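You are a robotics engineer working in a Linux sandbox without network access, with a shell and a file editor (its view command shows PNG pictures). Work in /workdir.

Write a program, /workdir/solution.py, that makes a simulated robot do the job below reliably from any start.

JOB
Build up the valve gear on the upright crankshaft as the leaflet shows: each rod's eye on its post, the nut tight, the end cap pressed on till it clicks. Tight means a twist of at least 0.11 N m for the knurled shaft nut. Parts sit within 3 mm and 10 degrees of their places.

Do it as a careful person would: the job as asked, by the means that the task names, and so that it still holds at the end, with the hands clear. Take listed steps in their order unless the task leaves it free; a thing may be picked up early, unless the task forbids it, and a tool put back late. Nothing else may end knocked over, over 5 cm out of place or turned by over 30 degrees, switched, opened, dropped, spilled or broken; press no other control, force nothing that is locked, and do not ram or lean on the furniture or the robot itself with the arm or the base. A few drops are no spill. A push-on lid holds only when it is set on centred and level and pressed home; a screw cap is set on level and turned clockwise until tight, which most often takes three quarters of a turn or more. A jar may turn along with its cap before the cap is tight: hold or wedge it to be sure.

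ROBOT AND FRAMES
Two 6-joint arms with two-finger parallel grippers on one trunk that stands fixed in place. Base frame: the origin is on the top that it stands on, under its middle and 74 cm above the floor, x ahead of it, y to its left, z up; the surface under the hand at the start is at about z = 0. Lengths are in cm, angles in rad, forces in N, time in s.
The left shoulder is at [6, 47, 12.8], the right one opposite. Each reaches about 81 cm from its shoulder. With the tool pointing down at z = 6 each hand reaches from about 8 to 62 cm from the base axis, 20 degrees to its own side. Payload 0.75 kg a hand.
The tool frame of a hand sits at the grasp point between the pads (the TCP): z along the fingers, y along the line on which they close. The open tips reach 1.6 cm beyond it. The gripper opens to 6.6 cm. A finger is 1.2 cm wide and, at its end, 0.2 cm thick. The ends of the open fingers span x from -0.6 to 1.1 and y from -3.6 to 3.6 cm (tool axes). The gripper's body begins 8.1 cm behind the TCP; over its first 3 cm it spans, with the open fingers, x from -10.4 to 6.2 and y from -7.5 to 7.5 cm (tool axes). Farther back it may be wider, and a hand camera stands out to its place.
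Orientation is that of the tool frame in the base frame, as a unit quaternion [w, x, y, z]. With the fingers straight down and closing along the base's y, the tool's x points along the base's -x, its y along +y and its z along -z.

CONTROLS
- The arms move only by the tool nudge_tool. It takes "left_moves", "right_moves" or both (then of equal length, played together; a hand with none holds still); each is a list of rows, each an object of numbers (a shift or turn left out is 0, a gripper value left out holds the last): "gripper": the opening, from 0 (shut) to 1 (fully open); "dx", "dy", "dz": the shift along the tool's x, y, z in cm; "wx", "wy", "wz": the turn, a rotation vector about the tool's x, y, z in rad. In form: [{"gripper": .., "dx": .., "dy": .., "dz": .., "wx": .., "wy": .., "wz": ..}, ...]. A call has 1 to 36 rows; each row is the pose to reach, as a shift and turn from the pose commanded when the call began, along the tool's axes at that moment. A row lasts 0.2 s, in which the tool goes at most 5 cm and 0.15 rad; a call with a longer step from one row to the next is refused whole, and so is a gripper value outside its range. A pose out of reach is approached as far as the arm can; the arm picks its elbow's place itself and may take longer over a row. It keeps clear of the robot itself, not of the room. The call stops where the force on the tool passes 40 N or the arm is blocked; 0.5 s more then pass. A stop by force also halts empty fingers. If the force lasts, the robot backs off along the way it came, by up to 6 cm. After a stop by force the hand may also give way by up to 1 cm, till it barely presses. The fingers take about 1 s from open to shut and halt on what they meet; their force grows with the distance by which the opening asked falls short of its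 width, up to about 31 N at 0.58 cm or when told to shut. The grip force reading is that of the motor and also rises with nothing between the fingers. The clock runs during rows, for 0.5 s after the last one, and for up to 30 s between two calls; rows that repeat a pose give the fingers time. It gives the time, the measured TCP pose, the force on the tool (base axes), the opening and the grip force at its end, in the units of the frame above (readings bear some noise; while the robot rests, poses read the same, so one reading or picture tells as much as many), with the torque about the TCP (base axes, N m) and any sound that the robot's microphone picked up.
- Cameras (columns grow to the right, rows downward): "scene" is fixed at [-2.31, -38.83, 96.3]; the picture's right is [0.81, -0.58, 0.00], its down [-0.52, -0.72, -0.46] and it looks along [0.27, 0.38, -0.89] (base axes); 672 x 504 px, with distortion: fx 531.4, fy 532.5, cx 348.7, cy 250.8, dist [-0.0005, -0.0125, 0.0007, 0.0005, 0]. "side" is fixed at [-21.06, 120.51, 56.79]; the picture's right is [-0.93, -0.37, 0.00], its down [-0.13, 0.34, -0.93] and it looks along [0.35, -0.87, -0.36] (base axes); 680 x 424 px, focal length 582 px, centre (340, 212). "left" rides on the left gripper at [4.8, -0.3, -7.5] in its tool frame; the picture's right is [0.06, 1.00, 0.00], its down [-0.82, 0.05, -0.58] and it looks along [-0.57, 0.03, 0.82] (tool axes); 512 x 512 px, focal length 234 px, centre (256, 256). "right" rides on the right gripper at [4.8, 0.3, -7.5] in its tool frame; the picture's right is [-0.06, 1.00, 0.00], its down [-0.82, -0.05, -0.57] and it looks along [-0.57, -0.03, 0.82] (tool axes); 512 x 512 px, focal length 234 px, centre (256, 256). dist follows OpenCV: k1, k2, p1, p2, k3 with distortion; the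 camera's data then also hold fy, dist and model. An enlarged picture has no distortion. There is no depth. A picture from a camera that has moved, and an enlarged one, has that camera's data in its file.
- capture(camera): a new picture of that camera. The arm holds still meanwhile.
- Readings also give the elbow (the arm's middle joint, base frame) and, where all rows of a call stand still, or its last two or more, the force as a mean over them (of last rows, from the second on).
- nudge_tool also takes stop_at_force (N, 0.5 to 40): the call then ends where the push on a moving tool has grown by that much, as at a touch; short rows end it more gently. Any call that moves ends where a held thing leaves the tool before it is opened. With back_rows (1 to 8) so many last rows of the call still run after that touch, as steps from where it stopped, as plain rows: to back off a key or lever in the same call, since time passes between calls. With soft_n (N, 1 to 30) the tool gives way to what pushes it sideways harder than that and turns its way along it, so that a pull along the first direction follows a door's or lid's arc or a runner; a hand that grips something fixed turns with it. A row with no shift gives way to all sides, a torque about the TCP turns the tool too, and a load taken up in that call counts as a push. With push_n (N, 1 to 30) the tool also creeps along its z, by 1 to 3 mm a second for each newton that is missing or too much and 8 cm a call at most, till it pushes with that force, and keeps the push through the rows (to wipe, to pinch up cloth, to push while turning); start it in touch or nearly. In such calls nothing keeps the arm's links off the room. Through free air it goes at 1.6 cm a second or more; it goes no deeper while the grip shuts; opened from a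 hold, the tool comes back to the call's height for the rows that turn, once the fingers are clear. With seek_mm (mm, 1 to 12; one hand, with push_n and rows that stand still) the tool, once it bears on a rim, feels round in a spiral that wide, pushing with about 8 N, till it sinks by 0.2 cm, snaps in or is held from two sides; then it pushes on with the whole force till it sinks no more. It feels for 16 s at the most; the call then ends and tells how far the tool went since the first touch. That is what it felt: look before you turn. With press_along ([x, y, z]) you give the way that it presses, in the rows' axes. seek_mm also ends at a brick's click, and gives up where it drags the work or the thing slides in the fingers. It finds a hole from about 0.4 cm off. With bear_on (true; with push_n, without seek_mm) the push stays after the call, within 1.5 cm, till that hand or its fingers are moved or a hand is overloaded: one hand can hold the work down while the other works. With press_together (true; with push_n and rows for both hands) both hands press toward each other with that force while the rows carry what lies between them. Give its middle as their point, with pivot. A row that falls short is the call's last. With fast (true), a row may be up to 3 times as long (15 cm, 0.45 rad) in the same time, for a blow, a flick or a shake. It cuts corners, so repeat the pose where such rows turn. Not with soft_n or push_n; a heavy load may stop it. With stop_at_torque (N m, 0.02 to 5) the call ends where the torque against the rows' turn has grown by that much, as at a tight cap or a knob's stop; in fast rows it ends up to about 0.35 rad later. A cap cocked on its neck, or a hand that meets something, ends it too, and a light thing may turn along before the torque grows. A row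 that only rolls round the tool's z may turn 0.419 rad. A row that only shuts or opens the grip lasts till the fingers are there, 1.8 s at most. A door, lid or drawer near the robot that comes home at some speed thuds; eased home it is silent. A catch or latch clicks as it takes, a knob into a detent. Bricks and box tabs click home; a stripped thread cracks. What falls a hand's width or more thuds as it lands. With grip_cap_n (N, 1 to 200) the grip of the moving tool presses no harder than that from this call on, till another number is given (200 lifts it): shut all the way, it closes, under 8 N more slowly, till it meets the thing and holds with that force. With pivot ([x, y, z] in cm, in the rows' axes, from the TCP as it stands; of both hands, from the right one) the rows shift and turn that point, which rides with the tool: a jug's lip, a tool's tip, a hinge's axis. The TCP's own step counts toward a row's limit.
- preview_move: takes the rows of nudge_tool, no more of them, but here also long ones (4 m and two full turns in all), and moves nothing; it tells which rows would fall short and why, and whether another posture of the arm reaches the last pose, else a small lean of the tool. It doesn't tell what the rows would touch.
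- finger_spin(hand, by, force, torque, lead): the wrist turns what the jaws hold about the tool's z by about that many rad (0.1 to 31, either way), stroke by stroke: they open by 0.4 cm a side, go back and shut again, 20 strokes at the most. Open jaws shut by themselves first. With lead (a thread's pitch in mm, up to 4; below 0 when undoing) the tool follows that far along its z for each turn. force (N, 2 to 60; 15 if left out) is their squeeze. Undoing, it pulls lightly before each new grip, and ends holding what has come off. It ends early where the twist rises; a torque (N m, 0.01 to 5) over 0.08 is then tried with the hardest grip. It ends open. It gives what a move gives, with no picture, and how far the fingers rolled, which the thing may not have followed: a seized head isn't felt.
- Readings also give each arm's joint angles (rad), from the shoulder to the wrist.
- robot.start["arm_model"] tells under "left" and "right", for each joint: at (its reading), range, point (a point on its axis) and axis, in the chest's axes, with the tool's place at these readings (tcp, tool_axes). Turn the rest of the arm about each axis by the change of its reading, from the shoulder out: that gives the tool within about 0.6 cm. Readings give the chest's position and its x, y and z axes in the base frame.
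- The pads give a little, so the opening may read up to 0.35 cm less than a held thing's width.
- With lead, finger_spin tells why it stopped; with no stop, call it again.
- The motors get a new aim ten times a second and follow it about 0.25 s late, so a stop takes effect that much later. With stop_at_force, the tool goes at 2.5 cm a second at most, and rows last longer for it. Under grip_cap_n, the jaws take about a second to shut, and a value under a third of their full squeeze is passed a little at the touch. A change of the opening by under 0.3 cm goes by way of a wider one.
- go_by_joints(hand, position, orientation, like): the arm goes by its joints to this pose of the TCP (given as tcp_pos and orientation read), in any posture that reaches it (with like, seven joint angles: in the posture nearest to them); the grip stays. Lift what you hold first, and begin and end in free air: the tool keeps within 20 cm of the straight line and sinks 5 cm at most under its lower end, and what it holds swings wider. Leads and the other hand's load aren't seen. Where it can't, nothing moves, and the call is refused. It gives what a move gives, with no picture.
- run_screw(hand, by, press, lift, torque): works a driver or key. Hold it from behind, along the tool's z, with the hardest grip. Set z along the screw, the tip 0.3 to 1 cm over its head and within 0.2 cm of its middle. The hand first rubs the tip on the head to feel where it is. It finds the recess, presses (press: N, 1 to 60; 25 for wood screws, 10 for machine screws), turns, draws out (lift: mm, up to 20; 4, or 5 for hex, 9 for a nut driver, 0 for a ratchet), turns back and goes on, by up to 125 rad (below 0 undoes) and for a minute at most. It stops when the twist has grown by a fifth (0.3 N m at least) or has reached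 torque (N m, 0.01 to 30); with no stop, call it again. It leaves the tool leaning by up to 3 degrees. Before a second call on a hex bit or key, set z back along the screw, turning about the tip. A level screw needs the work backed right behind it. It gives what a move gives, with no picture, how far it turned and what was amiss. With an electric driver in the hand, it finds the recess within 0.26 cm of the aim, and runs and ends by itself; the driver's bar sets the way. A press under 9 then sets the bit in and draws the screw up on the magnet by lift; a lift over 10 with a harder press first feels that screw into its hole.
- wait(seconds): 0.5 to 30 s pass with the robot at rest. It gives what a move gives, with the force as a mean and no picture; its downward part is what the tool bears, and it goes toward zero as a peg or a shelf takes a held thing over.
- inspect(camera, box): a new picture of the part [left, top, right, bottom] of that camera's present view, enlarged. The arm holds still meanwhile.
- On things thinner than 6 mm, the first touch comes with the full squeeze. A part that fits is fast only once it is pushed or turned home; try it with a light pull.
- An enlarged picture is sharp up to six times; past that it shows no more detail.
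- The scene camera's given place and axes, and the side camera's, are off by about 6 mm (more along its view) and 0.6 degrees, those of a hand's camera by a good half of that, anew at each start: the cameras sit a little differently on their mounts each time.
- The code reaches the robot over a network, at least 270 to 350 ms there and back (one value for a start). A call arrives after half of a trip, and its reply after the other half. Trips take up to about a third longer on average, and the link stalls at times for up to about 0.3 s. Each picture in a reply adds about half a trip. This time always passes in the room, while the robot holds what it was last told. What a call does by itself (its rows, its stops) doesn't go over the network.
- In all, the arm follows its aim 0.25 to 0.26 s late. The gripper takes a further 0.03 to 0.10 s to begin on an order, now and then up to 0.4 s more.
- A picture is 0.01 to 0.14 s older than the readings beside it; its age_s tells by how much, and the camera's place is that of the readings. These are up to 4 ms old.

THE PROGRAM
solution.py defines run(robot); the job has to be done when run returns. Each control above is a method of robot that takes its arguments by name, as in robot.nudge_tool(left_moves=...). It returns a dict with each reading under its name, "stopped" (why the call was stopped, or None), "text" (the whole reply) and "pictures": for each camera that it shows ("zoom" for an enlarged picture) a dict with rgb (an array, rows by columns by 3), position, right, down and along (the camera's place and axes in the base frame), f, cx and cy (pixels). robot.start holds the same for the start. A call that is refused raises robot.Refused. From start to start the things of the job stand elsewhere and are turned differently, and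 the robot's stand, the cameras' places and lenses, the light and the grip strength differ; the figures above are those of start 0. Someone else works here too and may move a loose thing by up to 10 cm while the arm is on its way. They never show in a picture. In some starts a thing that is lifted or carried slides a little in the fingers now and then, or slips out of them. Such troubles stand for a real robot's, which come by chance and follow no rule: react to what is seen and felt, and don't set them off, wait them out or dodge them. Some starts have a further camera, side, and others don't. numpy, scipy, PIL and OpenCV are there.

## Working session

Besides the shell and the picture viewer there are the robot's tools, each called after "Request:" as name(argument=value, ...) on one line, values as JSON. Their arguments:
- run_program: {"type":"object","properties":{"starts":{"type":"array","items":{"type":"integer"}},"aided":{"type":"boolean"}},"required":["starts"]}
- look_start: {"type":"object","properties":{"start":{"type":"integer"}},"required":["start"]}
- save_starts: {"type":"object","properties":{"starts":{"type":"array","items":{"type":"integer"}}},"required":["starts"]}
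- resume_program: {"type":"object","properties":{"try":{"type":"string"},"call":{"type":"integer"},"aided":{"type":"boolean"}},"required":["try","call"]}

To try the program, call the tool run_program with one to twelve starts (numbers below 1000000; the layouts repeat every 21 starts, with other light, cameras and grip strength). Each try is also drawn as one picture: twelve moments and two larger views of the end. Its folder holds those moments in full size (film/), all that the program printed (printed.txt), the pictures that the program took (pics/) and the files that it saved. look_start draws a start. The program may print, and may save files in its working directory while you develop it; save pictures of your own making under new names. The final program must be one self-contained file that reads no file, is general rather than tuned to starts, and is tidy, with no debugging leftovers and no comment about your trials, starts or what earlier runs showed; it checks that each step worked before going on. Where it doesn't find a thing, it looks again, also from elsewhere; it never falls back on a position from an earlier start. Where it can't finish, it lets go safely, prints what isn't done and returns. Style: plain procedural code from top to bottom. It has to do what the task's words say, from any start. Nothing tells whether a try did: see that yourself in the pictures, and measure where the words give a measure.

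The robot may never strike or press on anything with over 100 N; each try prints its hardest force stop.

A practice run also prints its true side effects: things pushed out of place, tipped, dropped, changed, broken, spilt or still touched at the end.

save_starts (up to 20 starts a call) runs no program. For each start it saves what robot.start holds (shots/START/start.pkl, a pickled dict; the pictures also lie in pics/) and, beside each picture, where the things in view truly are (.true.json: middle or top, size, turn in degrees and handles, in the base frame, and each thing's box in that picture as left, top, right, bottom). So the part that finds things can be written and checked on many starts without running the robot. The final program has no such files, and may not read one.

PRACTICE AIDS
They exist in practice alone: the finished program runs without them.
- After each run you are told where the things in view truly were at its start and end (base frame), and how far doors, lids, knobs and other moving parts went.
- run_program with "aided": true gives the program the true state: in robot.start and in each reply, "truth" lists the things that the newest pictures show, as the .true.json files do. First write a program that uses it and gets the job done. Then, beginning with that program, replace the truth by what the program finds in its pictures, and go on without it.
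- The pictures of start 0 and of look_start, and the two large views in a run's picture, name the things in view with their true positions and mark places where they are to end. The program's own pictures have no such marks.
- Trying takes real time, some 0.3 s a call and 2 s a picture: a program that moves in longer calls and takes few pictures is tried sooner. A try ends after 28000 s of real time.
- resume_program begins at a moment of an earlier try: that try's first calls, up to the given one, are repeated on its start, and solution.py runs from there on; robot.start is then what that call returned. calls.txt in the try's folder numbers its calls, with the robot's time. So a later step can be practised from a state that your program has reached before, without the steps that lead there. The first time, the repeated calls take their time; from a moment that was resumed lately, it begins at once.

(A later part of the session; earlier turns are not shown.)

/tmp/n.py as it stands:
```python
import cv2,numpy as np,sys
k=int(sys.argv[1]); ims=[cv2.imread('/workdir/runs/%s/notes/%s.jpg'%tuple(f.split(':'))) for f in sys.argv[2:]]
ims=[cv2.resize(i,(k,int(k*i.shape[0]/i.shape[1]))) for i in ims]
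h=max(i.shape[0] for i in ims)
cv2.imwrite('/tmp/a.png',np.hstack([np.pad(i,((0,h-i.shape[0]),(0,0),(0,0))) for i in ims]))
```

```bash
cd /workdir; cat dev/src/j_assemble.py dev/src/k_main.py
```

```text
# ---------------------------------------------------------------- putting the parts on

FEEL_ROUND = [(0, 0, 0)] * 2 + [(r * np.cos(a), r * np.sin(a), 0) for r in (0.16, 0.3) for a in np.radians([0, 120, 240, 60, 180, 300])]
LOWEST_TIPS, LOWEST_ROD = STUD_TOP - 9.3, STUD_TOP - 10.05
THREAD_TOP, PITCH, FREE_TURN, TIGHT = 18.2, 0.125, 26.0, 0.16


def carry(hand, goal, speed=0.8, **options):
    """Moves the held part straight to goal."""
    start = held_pose(hand)
    count = int(norm((goal - start)[:3, 3]) / speed) + 1
    path = [eased(hand, between(start, goal, (i + 1) / count), state[hand]["held"], 0.24) for i in range(count)]
    if any(q is None for q in path):
        raise Trouble("a place on the stand is out of reach")
    follow(hand, path, 1.5 * speed, **options)


def peck(hand, goal, depth, tolerance):
    """Aims the wrist so that the part will pass through goal, then lowers it by the shoulder to depth below that."""
    held = state[hand]["held"]
    home_in(hand, goal, held, tolerance, np.inf, 0.2 * tolerance, 8)
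    q = state[hand]["q"].copy()
    q[1] = trimmed(hand, shifted(goal, -UP * depth), held)[1]
    follow(hand, [q], 0.35, free=False)


def pass_edge(hand, seat, edge, through, tolerance):
    """Lowers the held part past the height of an edge to the height through, feeling round if it is held up."""
    seen = True
    for offset in FEEL_ROUND:
        goal = shifted(at_height(seat, edge), state[hand]["bias"] + offset)
        carry(hand, shifted(goal, UP * 0.5))
        peck(hand, goal, edge - through + 0.5, tolerance)
        if through <= held_pose(hand)[2, 3] < edge - 0.15:
            carry(hand, at_height(held_pose(hand), through - 0.5), 0.4, free=False)
        print('peck',edge,np.array(offset),(held_pose(hand)-at_height(seat,0))[:3,3],state['reply'][hand+'_ft_force'])
        if held_pose(hand)[2, 3] < through:
            return
        carry(hand, at_height(held_pose(hand), edge + 0.6))
        seen_before, seen = seen, look_at_held(hand, True)
        if not (seen or seen_before) or tilt(held_pose(hand)) > 0.25:
            break
    raise Trouble("the %s does not go on" % state[hand]["holds"])


def lower_to(hand, seat, z):
    """Slides the held part down the shaft to the height z."""
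    while held_pose(hand)[2, 3] > z + 0.45:
        height = max(z, held_pose(hand)[2, 3] - 3)
        carry(hand, shifted(at_height(seat, height), state[hand]["bias"]), free=False)
        if held_pose(hand)[2, 3] > height + 1.0:
            raise Trouble("the %s jams on the way down" % state[hand]["holds"])
        if height == z:
            break


def push_till_click(hand, seat):
    for z in np.arange(seat[2, 3] - 0.3, seat[2, 3] - 3.5, -0.3):
        if state["clicked"] or state["reply"][hand + "_ft_force"][2] > 28:
            break
        carry(hand, shifted(at_height(seat, z), state[hand]["bias"]), 0.3, free=False)
        print('push',(held_pose(hand)-seat)[:3,3],state['reply'][hand+'_ft_force'],state['reply'].get('heard'))


def is_seated(name, T, seat):
    """Whether a part at T is down on its seat; the nut may also be anywhere on the thread."""
    turned, above = abs(wrap(heading(T) - heading(seat))) * PARTS[name]["keyed"], (T - seat)[2, 3]
    highest = THREAD_TOP - seat[2, 3] if name == "nut" else 0
    return norm((T - seat)[:2, 3]) < 0.3 and -0.35 < above < highest + 0.35 and tilt(T) < (0.06 if PARTS[name]["length"] else 0.12) and turned < 0.15


def look_at_seat(hand, name, seat):
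    """Makes sure that a part that has been let go is on its seat, and learns from it just where the shaft is."""
    camera = camera_pose(hand)
    picture = photograph(hand, outline_points(name, seat), 1.3)
    covered = behind(bare_stand(), inv(camera) @ state["stand"], behind_fingers(hand))
    T, score = measure(picture, camera, name, seat, 0.5, np.radians([-4, 0, 4]), (0.2, 0.2, 0.3, 0.03, 0.03, 0.1), covered)
    note('seat',name,picture,inv(camera)@T,score,to_vector(inv(seat)@T),covered=covered)
    if score < PARTS[name]["least"] or not is_seated(name, T, seat):
        raise Trouble("the %s is not on its seat" % name)
    state[hand]["bias"] += 0.4 * ((T - seat)[:3, 3] * [1, 1, 0] - state[hand]["bias"])


def withdraw(hand):
    """Raises the hand over the top of the stud."""
    carry(hand, at_height(held_pose(hand), OVER_STUD), 2.0)


def stand_has_moved(hand):
    """Looks whether the stand is still in its place, and notes the new one if it is not."""
    picture, camera, covered = photograph(hand), camera_pose(hand), behind_hand(hand)
    for shift in [(0, 0, 0), *ring(0, 0, 0.8, 0, 1)[0]]:
        T, score, _ = fit([picture], built_stand(), inv(camera) @ shifted(state["stand"], shift), 5, 0.15,
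                          (0.3, 0.3, 0.3, 0.003, 0.003, 0.03), covered)
        note('stand','',picture,T,score,to_vector(inv(state["stand"])@camera@T@pose(UP*17))-[0,0,17,0,0,0],model=built_stand(),covered=covered)
        if score > 0.72:
            break
    score, T = (score, camera @ T) if score > 0.72 else search_stand(picture, camera, covered)
    stand = upright(*apply(T, UP * SHOULDER_TOP)[:2], 0, heading(T))
    if score < 0.72 or norm((stand - state["stand"])[:2, 3]) < 0.5 and abs(wrap(heading(stand) - heading(state["stand"]))) < 0.04:
        return False
    print('STAND MOVED',score,stand[:3,3],heading(stand))
    state["stand"] = stand
    for either in HANDS:
        state[either]["bias"] = np.zeros(3)
    return True


def seat_for(hand, index):
    seat = delivery(hand, index, state[hand]["held"])
    if seat is None:
        raise Trouble("the %s cannot be put on as it sits in the fingers" % STEPS[index][0])
    return seat


def bring_over_stud(hand, index):
    state["carrier"] = hand, state[hand]["held"]
    for _ in range(3):
        travel(hand, eased(hand, at_height(seat_for(hand, index), OVER_STUD), state[hand]["held"]))
        if not look_at_held(hand):
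            raise Trouble("the %s is not seen in the fingers" % STEPS[index][0])
        if not stand_has_moved(hand):
            break
    return seat_for(hand, index)


def slip_on(hand, index):
    """Puts the held part on the shaft, takes it down to its seat, or the nut to the thread, and lets go."""
    name, seat = STEPS[index][0], bring_over_stud(hand, index)
    rest = at_height(seat, THREAD_TOP) if name == "nut" else seat
    z, state["clicked"] = rest[2, 3], False
    if PARTS[name]["length"]:
        carry(hand, shifted(at_height(seat, z + 2.2), state[hand]["bias"]), 1.5)
        look_at_held(hand, True)
        pass_edge(hand, seat, z + PIN_LENGTH, z + 0.65, 0.05)
        lowest = max(z, LOWEST_ROD)
    else:
        pass_edge(hand, seat, STUD_TOP, STUD_TOP - 0.4, 0.06 if name == "cap" else 0.1)
        if z < SHOULDER_TOP:
            pass_edge(hand, seat, SHOULDER_TOP, SHOULDER_TOP - 0.4, 0.06)
        lowest = max(z, LOWEST_TIPS - PARTS[name]["tips"])
    lower_to(hand, seat, lowest)
    if name == "cap":
        push_till_click(hand, seat)
    elif lowest == z:
        carry(hand, shifted(rest, state[hand]["bias"] - UP * 0.6), 0.4, free=False, rest=2)
    print('bottom',(held_pose(hand)-seat)[:3,3],state['reply'][hand+'_ft_force'])
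    state["lost"] = seat[:3, 3]
    open_fingers(hand)
    look_at_seat(hand, name, rest)


def on_axis(hand, z):
    """The pose of a round part on the shaft at the height z, turned as the hand is."""
    return upright(*(state["stand"][:3, 3] + state[hand]["bias"])[:2], z, heading(held_pose(hand)))


def grip_nut(hand, seat):
    """Winds the open hand back and shuts it on the nut, with the wrist's axis on the stud."""
    z = max(seat[2, 3], THREAD_TOP - state["turned"] * PITCH / (2 * np.pi))
    grip(hand, 3.3)
    if held_pose(hand)[2, 3] > z + 0.8:
        carry(hand, on_axis(hand, z))
    home_in(hand, on_axis(hand, z), state[hand]["held"], 0.15, 0.4, 1)
    roll(hand, -6)
    home_in(hand, on_axis(hand, z), state[hand]["held"], 0.07, 0.15, 1)
    grip(hand, 0)
    if not fingers_hold(hand, "nut"):
        raise Trouble("the fingers did not close on the nut")
    carry(hand, shifted(held_pose(hand), -UP * 0.1), 0.3, free=False)


def stroke(hand):
    """Turns the nut as far as the wrist goes: at once while it runs free, then step by step. Returns whether it is tight."""
    if state["turned"] < FREE_TURN:
        before, state["turned"] = state["turned"], FREE_TURN
        state["turned"] = before + roll(hand, 6, 0.3, stop_at_torque=0.15)
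        print('stroke %.1f %.3f'%(state['turned'],twist(hand)),(held_pose(hand)-state['stand'])[:3,3])
        return False
    twists, start = [0.0] * 5, held_pose(hand)
    while -SIDE[hand] * state[hand]["aim"][5] < JOINT_HIGH[5] - 0.1 and norm((held_pose(hand) - start)[:2, 3]) < 0.3:
        state["turned"] += roll(hand, 0.1 if max(twists[-2:]) > 0.12 else 0.25)
        twists.append(twist(hand))
        if np.mean(twists[-5:]) > TIGHT:
            print('tight %.1f'%state['turned'],np.array(twists[5:]).round(2),(held_pose(hand)-state['stand'])[:3,3])
            return True
    print('steps %.1f'%state['turned'],np.array(twists[5:]).round(2),(held_pose(hand)-state['stand'])[:3,3])
    return False


def tighten(hand, seat):
    state[hand]["held"] = pose(UP * (PINCH[2] + PARTS["nut"]["tips"]), HEAD_DOWN)
    for _ in range(14):
        grip_nut(hand, seat)
        if stroke(hand):
            grip(hand, opening_for("nut"))
            roll(hand, SIDE[hand] * state[hand]["q"][5])
            look_at_seat(hand, "nut", seat)
            return
    raise Trouble("the nut does not come tight")


def press_home(hand, seat):
    """Presses the cap with the shut fingertips."""
    withdraw(hand)
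    grip(hand, 0)
    state[hand]["held"] = pose(PINCH + UP * PARTS["cap"]["height"], HEAD_DOWN)
    carry(hand, on_axis(hand, seat[2, 3] + 0.8))
    home_in(hand, on_axis(hand, seat[2, 3] + 0.8), state[hand]["held"], 0.07, 0.3, 1)
    push_till_click(hand, on_axis(hand, seat[2, 3]))
    carry(hand, on_axis(hand, seat[2, 3] + 0.8))
    grip(hand, FULL_OPENING)
    look_at_seat(hand, "cap", seat)
    if not state["clicked"]:
        raise Trouble("the cap does not click")

# ---------------------------------------------------------------- setting things right after a mishap

def near_shaft(place, reach):
    return place is not None and norm((place - state["stand"][:3, 3])[:2]) < reach


def lift_clear(hand):
    """Notes whether the part has gone from the fingers, and raises the hand straight off the work."""
    arm = state[hand]
    if arm["adrift"]:
        swing(hand, arm["q"])
    if arm["holds"]:
        grip(hand, 0, 6)
        if arm["width"] < min(PARTS[arm["holds"]]["width"] - 0.4, 2 * SHAFT_RADIUS + 0.05):
            print('LOST',arm['holds'],held_pose(hand)[:3,3],arm['width'],where(arm['holds']))
            arm["holds"] = None
            plan_search(held_pose(hand)[:3, 3])
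    if arm["shut"] and not arm["holds"]:
        open_fingers(hand)
    T = tool_pose(hand)
    if near_shaft(T[:3, 3], 4.5) and SHAFT_FOOT < T[2, 3] < OVER_STUD + 1:
        withdraw(hand)
    elif T[2, 3] < HOVER + 1:
        follow(hand, straight(hand, T, shifted(T, UP * 4)) or [arm["q"]], 2.0)


def free_hands(index):
    """Gets both hands clear of the work, and empty."""
    for hand in HANDS:
        lift_clear(hand)
        if state[hand]["holds"]:
            set_down(hand, index)


def look_over_stand(index):
    """Brings the empty hand that last carried a part to the stand back over it, and checks the stand's place."""
    hand, held = state["carrier"]
    state[hand]["held"] = held
    make_way(hand)
    grip(hand, FULL_OPENING)
    travel(hand, eased(hand, at_height(seat_for(hand, index), OVER_STUD), state[hand]["held"]))
    stand_has_moved(hand)
    return hand


def look_on_shaft(hand, index):
    """The pose of a step's part if it hangs or sits anywhere on the shaft, else None."""
    name, seat, camera = STEPS[index][0], state["stand"] @ STEPS[index][1], camera_pose(hand)
    guesses = [at_height(seat, z) for z in (seat[2, 3], seat[2, 3] + 1, SHOULDER_TOP, STUD_TOP) if z >= seat[2, 3]]
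    picture = photograph(hand, np.vstack([outline_points(name, T) for T in guesses]), 1.3)
    covered, found = behind(built_stand(), inv(camera) @ state["stand"], behind_fingers(hand)), []
    is_rod = PARTS[name]["length"] > 0
    turns = np.radians(np.arange(-60, 61, 4) if is_rod else np.arange(0, 360, 5))
    for guess in guesses:
        found.append(measure(picture, camera, name, guess, 1.0, turns, (0.3, 0.3, 0.3, 0.08, 0.08, 0.1), covered, is_rod))
    T, match = max(found, key=lambda f: f[1])
    note('shaft',name,picture,inv(camera)@T,match,(to_vector(inv(seat)@T),[round(float(f[1]),2) for f in found],where(name)),covered=covered)
    return T if match > 0.64 else None


def take_off(hand, name, T):
    """Takes a part that sits badly on the shaft and lifts it off again."""
    T = upright(*T[:2, 3], max(T[2, 3], LOWEST_ROD), heading(T))
    if not PARTS[name]["length"]:
        state[hand]["held"] = inv(grasp_pose(pinch_point(name, T), pitched(heading(tool_pose(hand)), 0), 0)) @ T
    state[hand]["opening"] = opening_for(name)
    grip(hand, opening_for(name))
    carry(hand, at_height(T, OVER_STUD))
    carry(hand, T, 1.5)
    home_in(hand, T, state[hand]["held"], 0.1, 0.12, 0.03, 4)
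    grip(hand, 0)
    if not fingers_hold(hand, name):
        raise Trouble("the fingers did not close on the %s" % name)
    state[hand]["holds"], state["lost"] = name, None
    withdraw(hand)


# ---------------------------------------------------------------- the job

def get_ready():
    """Finds the stand and the leaflet, learns the arms' errors and looks over the table."""
    find_stand()
    find_leaflet()
    for hand, views in zip(HANDS[::1 if state["stand"][1, 3] > 0 else -1], (6, 5)):
        calibrate(hand, views)
    find_leaflet()
    print('stand',state['stand'][:3,3],heading(state['stand']))
    for place in table_places():
        overlook(place)
    print('loose',[(i['name'],round(float(i['score']),2)) for i in state['loose']])


def try_step(index):
    """Does a step from wherever an earlier attempt has left it."""
    name, T = STEPS[index][0], None
    if state["carrier"]:
        hand = look_over_stand(index)
        if near_shaft(state["lost"], 6):
            T = look_on_shaft(hand, index)
            plan_search(state["lost"])
    if T is None:
        state.update(carrier=None, lost=None)
        hand = fetch(index)
        slip_on(hand, index)
    elif not is_seated(name, T, state["stand"] @ STEPS[index][1]):
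        take_off(hand, name, T)
        slip_on(hand, index)
    if name == "nut":
        tighten(hand, state["stand"] @ STEPS[index][1])
    if name == "cap" and not state["clicked"]:
        press_home(hand, state["stand"] @ STEPS[index][1])
    withdraw(hand)


def do_step(index, attempts=10):
    state["carrier"] = None
    plan_search()
    for attempt in range(attempts):
        try:
            if attempt:
                state["mishap"] = True
                free_hands(index)
            return try_step(index)
        except (Trouble, state["robot"].Refused) as trouble:
            print('TROUBLE',trouble)
            if attempt == attempts - 1 or isinstance(trouble, Missing):
                raise


def let_go():
    """Puts down what the hands hold, as well as can be."""
    for _ in range(6):
        try:
            return free_hands(state["built"])
        except (Trouble, state["robot"].Refused):
            continue


def run(robot):
    begin(robot)
    try:
        get_ready()
        for index in range(len(STEPS)):
            save('step%d'%index)
            do_step(index)
            state["built"] += 1
            state["loose"] = [item for item in state["loose"] if wanted(item["name"])]
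            print('DONE',index,STEPS[index][0])
    except (Trouble, robot.Refused) as trouble:
        print("Not done, because %s: %s." % (trouble, ", ".join(parts_left())))
        if "leaflet" not in state:
            return
        let_go()
    for hand in HANDS:
        try:
            park(hand)
        except (Trouble, robot.Refused) as trouble:
            print("The %s hand is not parked, because %s." % (hand, trouble))
```

```bash
cd /workdir; python3 /tmp/n.py 400 027_start50:0086_look 027_start50:0096_held 027_start50:0106_held 027_start50:0118_held 027_start50:0125_shaft 027_start50:0632_held 027_start50:0639_seat 027_start50:0644_shaft; cat dev/src/c_edges.py dev/src/d_models.py
```

```text
# ---------------------------------------------------------------- fitting shapes to pictures
# A model is a dict. Its "solids" are upright prisms (outline, bottom, top, which edges show),
# the outline a disc or a convex polygon. Its "marks" are further rings and lines.

def disc(x, y, r):
    return np.array([x, y, r], float)


def box(x0, x1, y0, y1):
    return np.array([[x0, y0], [x1, y0], [x1, y1], [x0, y1]], float)


def ring(x, y, r, z, step, start=0.0, end=2 * np.pi):
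    n = max(10, int(r * (end - start) / step))
    a = start + (np.arange(n) + 0.5) / n * (end - start)
    c, s = np.cos(a), np.sin(a)
    return np.stack([x + r * c, y + r * s, np.full(n, z)], 1), np.stack([-s, c, np.zeros(n)], 1)


def line(a, b, step):
    a, b = np.array(a, float), np.array(b, float)
    n = max(2, int(norm(b - a) / step))
    return a + np.outer((np.arange(n) + 0.5) / n, b - a), np.tile((b - a) / norm(b - a), (n, 1))


def outline(shape, low, high, which, eye, step):
    """Points and directions on the top, bottom and side edges of a prism, seen from eye."""
    out = []
    if shape.ndim == 1:
        x, y, r = shape
        a = np.arctan2(eye[1] - y, eye[0] - x)
        half = np.arccos(min(r / max(np.hypot(eye[0] - x, eye[1] - y), 1e-6), 1))
        if "t" in which:
            out.append(ring(x, y, r, high, step))
        if (half > 0.1 or eye[2] < low) and "b" in which:
            out.append(ring(x, y, r, low, step, *((a - half, a + half) if eye[2] > low else ())))
        if half > 0.1 and "s" in which:
            for b in (a - half, a + half):
                out.append(line([x + r * np.cos(b), y + r * np.sin(b), low],
                                [x + r * np.cos(b), y + r * np.sin(b), high], 2 * step))
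        return out
    ends = np.roll(shape, -1, 0)
    front = (ends - shape)[:, 1] * (eye[0] - shape[:, 0]) > (ends - shape)[:, 0] * (eye[1] - shape[:, 1])
    for a, b, near, turning in zip(shape, ends, front, front != np.roll(front, 1)):
        if "t" in which:
            out.append(line([*a, high], [*b, high], 1.5 * step))
        if "b" in which and near:
            out.append(line([*a, low], [*b, low], 1.5 * step))
        if "s" in which and turning:
            out.append(line([*a, low], [*a, high], 2 * step))
    return out


def hidden(points, eye, solids):
    out = np.zeros(len(points), bool)
    ray = eye - points
    rise = np.where(abs(ray[:, 2]) < 1e-6, 1e-6, ray[:, 2])
    for shape, low, high, _ in solids:
        a, b = (low + 0.01 - points[:, 2]) / rise, (high - 0.01 - points[:, 2]) / rise
        enter, leave = np.maximum(np.minimum(a, b), 0), np.minimum(np.maximum(a, b), 1)
        if shape.ndim == 1:
            e = points[:, :2] - shape[:2]
            t = np.clip(-(e * ray[:, :2]).sum(1) / ((ray[:, :2] ** 2).sum(1) + 1e-9), enter, leave)
            out |= (enter < leave) & (norm(e + t[:, None] * ray[:, :2], axis=1) < shape[2] - 0.012)
        else:
            side = np.roll(shape, -1, 0) - shape
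            normal = side[:, ::-1] * [1, -1] / norm(side, axis=1)[:, None]
            speed = ray[:, :2] @ normal.T
            t = -(points[:, :2] @ normal.T - (shape * normal).sum(1) + 0.012) / np.where(abs(speed) < 1e-9, 1e-9, speed)
            out |= (np.maximum(enter, np.where(speed < 0, t, 0).max(1))
                    < np.minimum(leave, np.where(speed >= 0, t, 1).min(1)))
    return out


def edges(model, eye, step):
    """Points and directions on the edges of a model that can be seen from eye."""
    pieces = [piece for solid in model["solids"] for piece in outline(*solid, eye, step)]
    for mark in model["marks"]:
        pieces.append(ring(*mark[:4], step, *mark[4:]) if np.ndim(mark[0]) == 0 else line(*mark, step))
    points, ways = np.vstack([p for p, _ in pieces]), np.vstack([w for _, w in pieces])
    seen = ~hidden(points, eye, model["solids"])
    return points[seen], ways[seen]


def given_pose(picture):
    u, _, v = np.linalg.svd(np.array([picture["right"], picture["down"], picture["along"]], float).T)
    return pose(picture["position"], u @ v)


def pixels(picture, points):
    """Column and row of points given in the camera's frame."""
    flat = points[..., :2] / np.maximum(points[..., 2:], 0.1)
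    return flat * [picture["f"], picture.get("fy", picture["f"])] + [picture["cx"] - 0.5, picture["cy"] - 0.5]


def inside(picture, at, margin=3):
    rows, columns = picture["rgb"].shape[:2]
    return (at > margin).all(-1) & (at[..., 0] < columns - 1 - margin) & (at[..., 1] < rows - 1 - margin)


def tones(picture, blur):
    if ("tones", blur) not in picture:
        picture["tones", blur] = cv2.GaussianBlur(picture["rgb"].astype(np.float32) + 25, (0, 0), blur)
    return picture["tones", blur]


def tones_at(picture, points, blur):
    at = pixels(picture, points).astype(np.float32)
    return cv2.remap(tones(picture, blur), at, None, cv2.INTER_LINEAR, borderMode=cv2.BORDER_REPLICATE)


def crossings(picture, model, T, reach, step, blur, covered):
    """Where, and how strongly, the picture has edges across each edge point of the model at pose T."""
    points, ways = edges(model, inv(T)[:3, 3], step)
    seen = apply(T, points)
    at = pixels(picture, seen)
    along = pixels(picture, apply(T, points + 0.01 * ways)) - at
    length = norm(along, axis=1)
    use = inside(picture, at) & (length * seen[:, 2] / picture["f"] > 0.002) & (seen[:, 2] > 1)
    if covered is not None:
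        use &= ~covered(seen)
    if not use.any():
        return None
    points, at, along = points[use], at[use], along[use] / length[use, None]
    across = along[:, ::-1] * [-1, 1]
    s = np.arange(-reach - 1, reach + 1.01, 0.5 if reach <= 5 else 1.0)
    profile = 0
    for k in (-2 * blur, 0, 2 * blur):
        grid = ((at + k * along)[:, None] + s[:, None] * across[:, None]).astype(np.float32)
        profile = profile + cv2.remap(tones(picture, blur), grid, None, cv2.INTER_CUBIC, borderMode=cv2.BORDER_REPLICATE)
    profile = profile / profile.mean(1, keepdims=True)
    slope = norm(profile[:, 2:] - profile[:, :-2], axis=2) / (s[2] - s[0]) * blur / 1.21
    a, b, c = slope[:, :-2], slope[:, 1:-1], slope[:, 2:]
    peak = (b > a) & (b >= c)
    where = s[2:-2] + (s[1] - s[0]) * 0.5 * (a - c) / np.minimum(a - 2 * b + c, -1e-9) * peak
    b = b * peak
    strength = b * b / (b * b + 0.03 ** 2) * (0.3 + b / (b.max(1, keepdims=True) + 1e-9)) / 1.3
    return points, at, across, where, strength


def nearest_edge(where, strength, now, spread):
    weight = strength * np.exp(-0.5 * ((where - now[:, None]) / spread) ** 2)
    total = weight.sum(1)
    return (weight * where).sum(1) / (total + 1e-12), total / (total + 0.15)


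def fit(pictures, model, T, reach=8, step=0.1, prior=(3, 3, 3, 0.3, 0.3, 0.3), covered=None, finest=0.8):
    """Refines the pose T of a model in a camera's frame; prior is how far it may be off, in its own axes.
    Returns the pose, the share of edges that were found and the pose's covariance."""
    back, stiffness, spread = inv(T), 1 / np.square(prior), reach / 1.5
    while True:
        coarse = 2 if spread >= 3 else 1
        found = [(p, crossings(p, model, T, int(np.ceil(max(3, 2.5 * spread))), step * coarse, 0.7 * coarse, covered))
                 for p in pictures]
        found = [(p, *c) for p, c in found if c is not None]
        if not found:
            return T, 0.0, np.diag(1 / stiffness)
        for _ in range(4):
            H, pull, weights = np.diag(stiffness), -stiffness * to_vector(back @ T), []
            for picture, points, at, across, where, strength in found:
                seen = apply(T, points)
                now = ((pixels(picture, seen) - at) * across).sum(1)
                edge, weight = nearest_edge(where, strength, now, spread)
                a = np.c_[across, -(across * seen[:, :2]).sum(1) / seen[:, 2]] * (picture["f"] / seen[:, 2:]) @ T[:3, :3]
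                J = np.c_[a, np.cross(points, a)]
                H = H + J.T @ (J * weight[:, None]) / (2 * spread) ** 2
                pull = pull + J.T @ (weight * (edge - now)) / (2 * spread) ** 2
                weights.append(weight)
            T = T @ to_pose(np.linalg.solve(H, pull))
        if spread <= finest:
            return T, np.concatenate(weights).mean(), inv(H)
        spread = max(finest, spread / 1.6)


def edge_field(view):
    """A field whose size tells how clear an edge is and whose phase is twice the direction across it."""
    view = np.log(view)
    slope = (cv2.Sobel(view, -1, 1, 0) + 1j * cv2.Sobel(view, -1, 0, 1)) / 8
    field = (slope * slope).mean(2)
    return (field / (abs(field) + 0.025 ** 2)).astype(np.complex64)


def plan_view(picture, camera, centre, size, cell, covered=None):
    """The picture's edge field as seen from above, laid on the level plane through centre."""
    ticks = (np.arange(size) - size // 2) * cell
    seen = apply(inv(camera), np.stack([*np.meshgrid(ticks, ticks), np.zeros((size, size))], -1) + centre)
    shrink = picture["f"] * cell / norm(camera[:3, 3] - centre)
    field = edge_field(tones_at(picture, seen, round(max(0.7, 0.4 * shrink), 1))) * inside(picture, pixels(picture, seen), 2)
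    if covered is not None:
        marked = abs(field) > 0.12
        field[marked] *= ~covered(seen[marked])
    return field


def smooth_spectrum(field, cells):
    rows, columns = (fft.fftfreq(n).astype(np.float32) ** 2 for n in field.shape)
    return fft.fft2(field) * np.exp(-20 * cells ** 2 * (rows[:, None] + columns))


def stamp(model, camera, centre, place, size, cell):
    """The edge field that a model at place would give in a plan view, with its centre in the first cell."""
    eye = camera[:3, 3]
    points, ways = edges(model, apply(inv(place), eye), 0.6 * cell)
    flat = []
    for p in (apply(place, points), apply(place, points + 0.01 * ways)):
        p = eye + (p - eye) * (centre[2] - eye[2]) / (p[:, 2:] - eye[2]) - centre
        flat.append((p[:, 0] + 1j * p[:, 1]) / cell)
    along = flat[1] - flat[0]
    at, along = (a[abs(along) > 0.003 / cell] for a in (flat[0], along))
    field = np.zeros((size, size), np.complex64)
    field[np.rint(at.imag).astype(int) % size, np.rint(at.real).astype(int) % size] = -(along / abs(along)) ** 2
    return field


def match_map(spectrum, model, camera, centre, place, cell):
    """For each shift of the model from place, the share of its edges that the plan view has."""
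    field = stamp(model, camera, centre, place, len(spectrum), cell)
    return fft.ifft2(spectrum * np.conj(fft.fft2(field))).real / max(np.count_nonzero(field), 1)


# ---------------------------------------------------------------- the stand and the parts
# The stand's frame lies on the table under the shaft, x toward the back post, y toward the left post.
# A part's frame lies under its bore, with the bore's flat toward -x, like the shaft's; a rod's eye is at +x.

SHAFT_RADIUS, SHAFT_FLAT, SHAFT_FOOT, SHOULDER_TOP, STUD_RADIUS, STUD_TOP = 0.595, 0.457, 8.0, 17.1, 0.388, 19.65
POSTS = {"left": (0, 7.6, 9.4), "right": (0, -7.6, 10.6), "back": (6.2, 0, 12.9)}
PLATE_TOP, RIM_TOP, PIN_LENGTH = 1.3, 1.3, 1.2
LEAFLET_LEAN = 0.49
BORE, BORE_FLAT, THROW = 0.624, 0.486, 0.4
PLATE = {"solids": [(box(-4.78, 7.75, -9.46, 9.46), 0, PLATE_TOP, "t"), (disc(0, 0, 1.95), PLATE_TOP, 2.1, "b")], "marks": []}


def flat_ring(radius, flat, z):
    half = np.arccos(flat / radius)
    width = radius * np.sin(half)
    return [(0, 0, radius, z, np.pi + half, 3 * np.pi - half), ((-flat, -width, z), (-flat, width, z))]


def bare_stand():
    half = np.arccos(SHAFT_FLAT / SHAFT_RADIUS)
    a = np.pi + np.linspace(half, 2 * np.pi - half, 30)
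    solids = [PLATE["solids"][0], (disc(0, 0, 2.3), PLATE_TOP, 7.7, ""),
              (SHAFT_RADIUS * np.c_[np.cos(a), np.sin(a)], SHAFT_FOOT, SHOULDER_TOP, "s"),
              (disc(0, 0, STUD_RADIUS), SHOULDER_TOP, STUD_TOP - 0.1, "s")]
    marks = flat_ring(SHAFT_RADIUS, SHAFT_FLAT, SHOULDER_TOP) + [(0, 0, 0.3, STUD_TOP)]
    for x, y, top in POSTS.values():
        solids += [(disc(x, y, 0.54), PLATE_TOP, top, "ts"), (disc(x, y, 0.242), top, top + PIN_LENGTH - 0.11, "s")]
        marks.append((x, y, 0.123, top + PIN_LENGTH))
    return {"solids": solids, "marks": marks}


def part(solids, marks, *, height, width, tips, radius, rings, colours, face=0.87, centre=(0, 0), keyed=False, length=0,
         even=True, lead=0.0, least=0.55):
    """width: between the fingers; tips: the fingertips' height; centre: where they grip; radius: the outline round it;
    rings: a height and the circles there by which it is spotted; face: the radius at which its colour shows;
    even: whether its outline is the same at any turn;
    lead: its head start over parts that look like a piece of it; least: the share of its edges that a fit must find."""
    return {"solids": solids, "marks": marks, "height": height, "width": width, "tips": tips, "radius": radius,
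            "rings": rings, "colours": colours.split(), "face": face, "centre": np.array(centre, float), "keyed": keyed,
            "length": length, "even": even, "lead": lead, "least": least}


def sheave(x, y, colours):
    return part([(disc(x, y, 1.75), 0, 0.2, "t"), (disc(x, y, 1.4), 0.2, 1.2, "tbs")], flat_ring(BORE, BORE_FLAT, 1.2),
                height=1.2, width=2.8, tips=0.45, radius=1.75, rings=(1.2, 1.4), colours=colours, face=1.15, centre=(x, y),
                keyed=True, even=False)


def rod(length, colours):
    shank = np.array([[1.7, -0.575], [length - 0.5, -0.343], [length - 0.5, 0.343], [1.7, 0.575]])
    solids = [(disc(0, 0, 1.8), 0, 0.9, "t"), (disc(length, 0, 0.64), 0, 0.9, "t"), (shank, 0.1, 0.8, "t"),
              (box(-0.77, 0.77, 1.5, 2.37), 0.1, 0.86, "t"), (box(-0.77, 0.77, -2.37, -1.5), 0.1, 0.86, "t")]
    return part(solids, [(0, 0, 1.42, 0.9), (length, 0, 0.288, 0.9)], height=0.9, width=1.05, tips=0.2, radius=length - 2.2,
                rings=(0.9, 1.8, 1.42), colours=colours, centre=(3.0, 0), keyed=True, length=length, even=False)


PARTS = {
    "bush": part([(disc(0, 0, 0.95), 0, 0.95, ""), (disc(0, 0, 1.3), 0.95, 1.16, "t"), (disc(0, 0, 1.26), 1.16, 1.2, "t")],
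                 [(0, 0, 0.62, 1.2)], height=1.2, width=2.6, tips=0.5, radius=1.3, rings=(1.2, 1.28, 0.62), colours="gold glare"),
    "bright sheave": sheave(0, THROW, "grey glare"),
    "black sheave": sheave(0, -THROW, "dark grey"),
    "brass sheave": sheave(THROW, 0, "gold glare"),
    "bronze rod": rod(7.2, "gold glare"),
    "green rod": rod(5.8, "green"),
    "collar": part([(disc(0, 0, 1.975), 0, 0.2, "t"), (disc(0, 0, 1.11), 0.2, 1.06, "tbs"), (disc(0, 0, 1.07), 1.06, 1.1, "t")],
                   [(0, 0, BORE, 1.1)], height=1.1, width=2.2, tips=0.42, radius=2.0, rings=(0.2, 1.975),
                   colours="grey dark glare", lead=0.12),
    "flywheel": part([(disc(0, 0, 2.83), 0, 1.4, "t")], flat_ring(BORE, BORE_FLAT, 1.4) + [(0, 0, 2.255, 1.4), (0, 0, 1.107, 1.4)],
                     height=1.4, width=5.7, tips=0.45, radius=2.85, rings=(1.4, 2.83, 2.255), colours="green", face=1.7,
                     keyed=True, lead=0.2),
    "coupling": part([(disc(0, 0, 1.5), 0, 1.0, "ts")],
                     flat_ring(BORE, BORE_FLAT, 1.0) + [(0, 1.225, 0.162, 1.0), (0, -1.225, 0.162, 1.0)],
                     height=1.0, width=3.0, tips=0.3, radius=1.5, rings=(1.0, 1.5, 0.62), colours="dark grey", keyed=True,
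                     even=False),
    "nut": part([(disc(0, 0, 1.122), 0, 1.2, "t")], [(0, 0, 0.43, 1.2)], height=1.2, width=2.25, tips=0.4, radius=1.15,
                rings=(1.2, 1.11, 0.43), colours="gold glare", face=0.75, least=0.4),
    "cap": part([(disc(0, 0, 0.81), 0, 0.7, "ts"), (disc(0, 0, 0.72), 0.7, 1.15, "")], [(0, 0, 0.658, 1.3)], height=1.6,
                width=1.6, tips=0.25, radius=0.8, rings=(0.8, 0.8), colours="gold glare", face=0.45, lead=-0.05),
}
SHEAVES = ("bright sheave", "brass sheave", "black sheave")


def turned_shape(name, discs, rings=()):
    """A round part with all the edges it may show in any posture: discs (radius, bottom, top) and rings on both faces."""
    x, y = PARTS[name]["centre"]
    return {"solids": [(disc(x, y, r), low, high, "tbs") for r, low, high in discs],
            "marks": [(x, y, r, z) for r in rings for z in (0, PARTS[name]["height"])]}


TUMBLED = {"bush": turned_shape("bush", [(0.95, 0, 0.95), (1.3, 0.95, 1.2)], [0.62]),
           **{name: turned_shape(name, [(1.75, 0, 0.2), (1.4, 0.2, 1.2)]) for name in SHEAVES},
           "collar": turned_shape("collar", [(1.975, 0, 0.2), (1.11, 0.2, 1.1)], [BORE]),
           "flywheel": turned_shape("flywheel", [(2.83, 0, 1.4)], [BORE, 1.107, 2.255]),
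           "coupling": turned_shape("coupling", [(1.5, 0, 1.0)], [BORE]),
           "nut": turned_shape("nut", [(0.73, 0, 0.3), (1.122, 0.3, 1.2)], [0.46]),
           "cap": {"solids": [(disc(0, 0, 0.81), 0, 0.83, "tbs"), (disc(0, 0, 0.78), 0.83, 1.2, "s"), (disc(0, 0, 0.63), 1.2, 1.44, "t")],
                   "marks": [(0, 0, 0.42, 0)]}}
TUMBLED["nut"]["marks"] += [(p, p + 0.8 * UP) for p in ring(0, 0, 1.125, 0.35, 0.5)[0]]

# The leaflet's steps: each part and its pose on the stand.
STEPS = [("bush", upright(0, 0, 8.0)),
         ("bright sheave", upright(0, 0, 9.2)),
         ("bronze rod", upright(0, THROW, 9.4, np.pi / 2)),
         ("black sheave", upright(0, 0, 10.4)),
         ("bronze rod", upright(0, -THROW, 10.6, -np.pi / 2)),
         ("collar", upright(0, 0, 11.6)),
         ("brass sheave", upright(0, 0, 12.7)),
         ("green rod", upright(THROW, 0, 12.9)),
         ("collar", upright(0, 0, 13.9)),
         ("flywheel", upright(0, 0, 15.0)),
         ("coupling", upright(0, 0, 16.4)),
         ("nut", upright(0, 0, 17.45)),
         ("cap", upright(0, 0, 18.85))]


def around(centre, radius, low=0.0, high=0.0):
    points = ring(0, 0, radius, 0, 0.8)[0] + centre
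    return np.vstack([points + UP * low, points + UP * high])


def outline_points(name, T):
    model = PARTS[name]
    if model["length"]:
        shank = grid(np.arange(2.6, model["length"], 0.8), [-0.5, 0.5], [0.8])
        return apply(T, np.vstack([around((0, 0, 0), 2.4, 0, 0.9), shank, around((model["length"], 0, 0), 0.7, 0, 0.9)]))
    return apply(T, around((*model["centre"], 0), model["radius"], 0, model["height"]))


def middle(name, T):
    return apply(T, (*PARTS[name]["centre"], PARTS[name]["height"] / 2))


def gap_to_part(name, T, points):
    """How far points on the table (x, y) lie outside a part's outline."""
    model = PARTS[name]
    if not model["length"]:
        return norm(points - middle(name, T)[:2], axis=1) - model["radius"]
    x, y = ((points - T[:2, 3]) @ about_z(heading(T))[:2, :2]).T
    return np.minimum(np.hypot(x, y) - 2.5, np.hypot(x - np.clip(x, 0, model["length"]), y) - 0.7)


def lowest_point(name, T):
    if PARTS[name]["length"]:
        return outline_points(name, T)[:, 2].min()
    solids = TUMBLED[name]["solids"] + PARTS[name]["solids"]
    return min(apply(T, (*shape[:2], z))[2] - shape[2] * np.sin(tilt(T))
               for shape, *ends, _ in solids for z in ends)


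def placed_solids(model, T):
    """A model's solids at an upright pose, with no edges of their own."""
    flat = lambda points: apply(T, np.c_[points, np.zeros(len(points))])[:, :2]
    return [(disc(*flat([shape[:2]])[0], shape[2]) if shape.ndim == 1 else flat(shape), low + T[2, 3], high + T[2, 3], "")
            for shape, low, high, _ in model["solids"]]


def built_stand():
    """The stand, with the parts that are on it hiding what lies behind them."""
    model = bare_stand()
    for name, seat in STEPS[:state["built"]]:
        model["solids"] += placed_solids(PARTS[name], seat)
    return model


def leaflet_edges():
    """The outline of the leaflet's face and of its dark panel; its frame lies under the middle of its foot."""
    marks = []
    for frame in (box(-21, 21, 0, 29.7), box(-19.5, -8.9, 0.9, 8.0)):
        corners = [(0.3 + s * np.sin(LEAFLET_LEAN), y, 0.3 + s * np.cos(LEAFLET_LEAN)) for y, s in frame]
        marks += list(zip(corners, corners[1:] + corners[:1]))
    return {"solids": [], "marks": marks}


def finger_edges(opening):
    marks = []
    for s in (1, -1):
        front, back = np.array([0.77, s * opening / 2, 1.55]), np.array([-0.155, s * opening / 2, 1.55])
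        outer = front + (0, s * 0.395, 0)
        marks += [(front, back), (back, back + (-1.476, s * 0.416, -4)), (outer, outer + (0.6, s * 1.32, -3))]
    return {"solids": [], "marks": marks}
```

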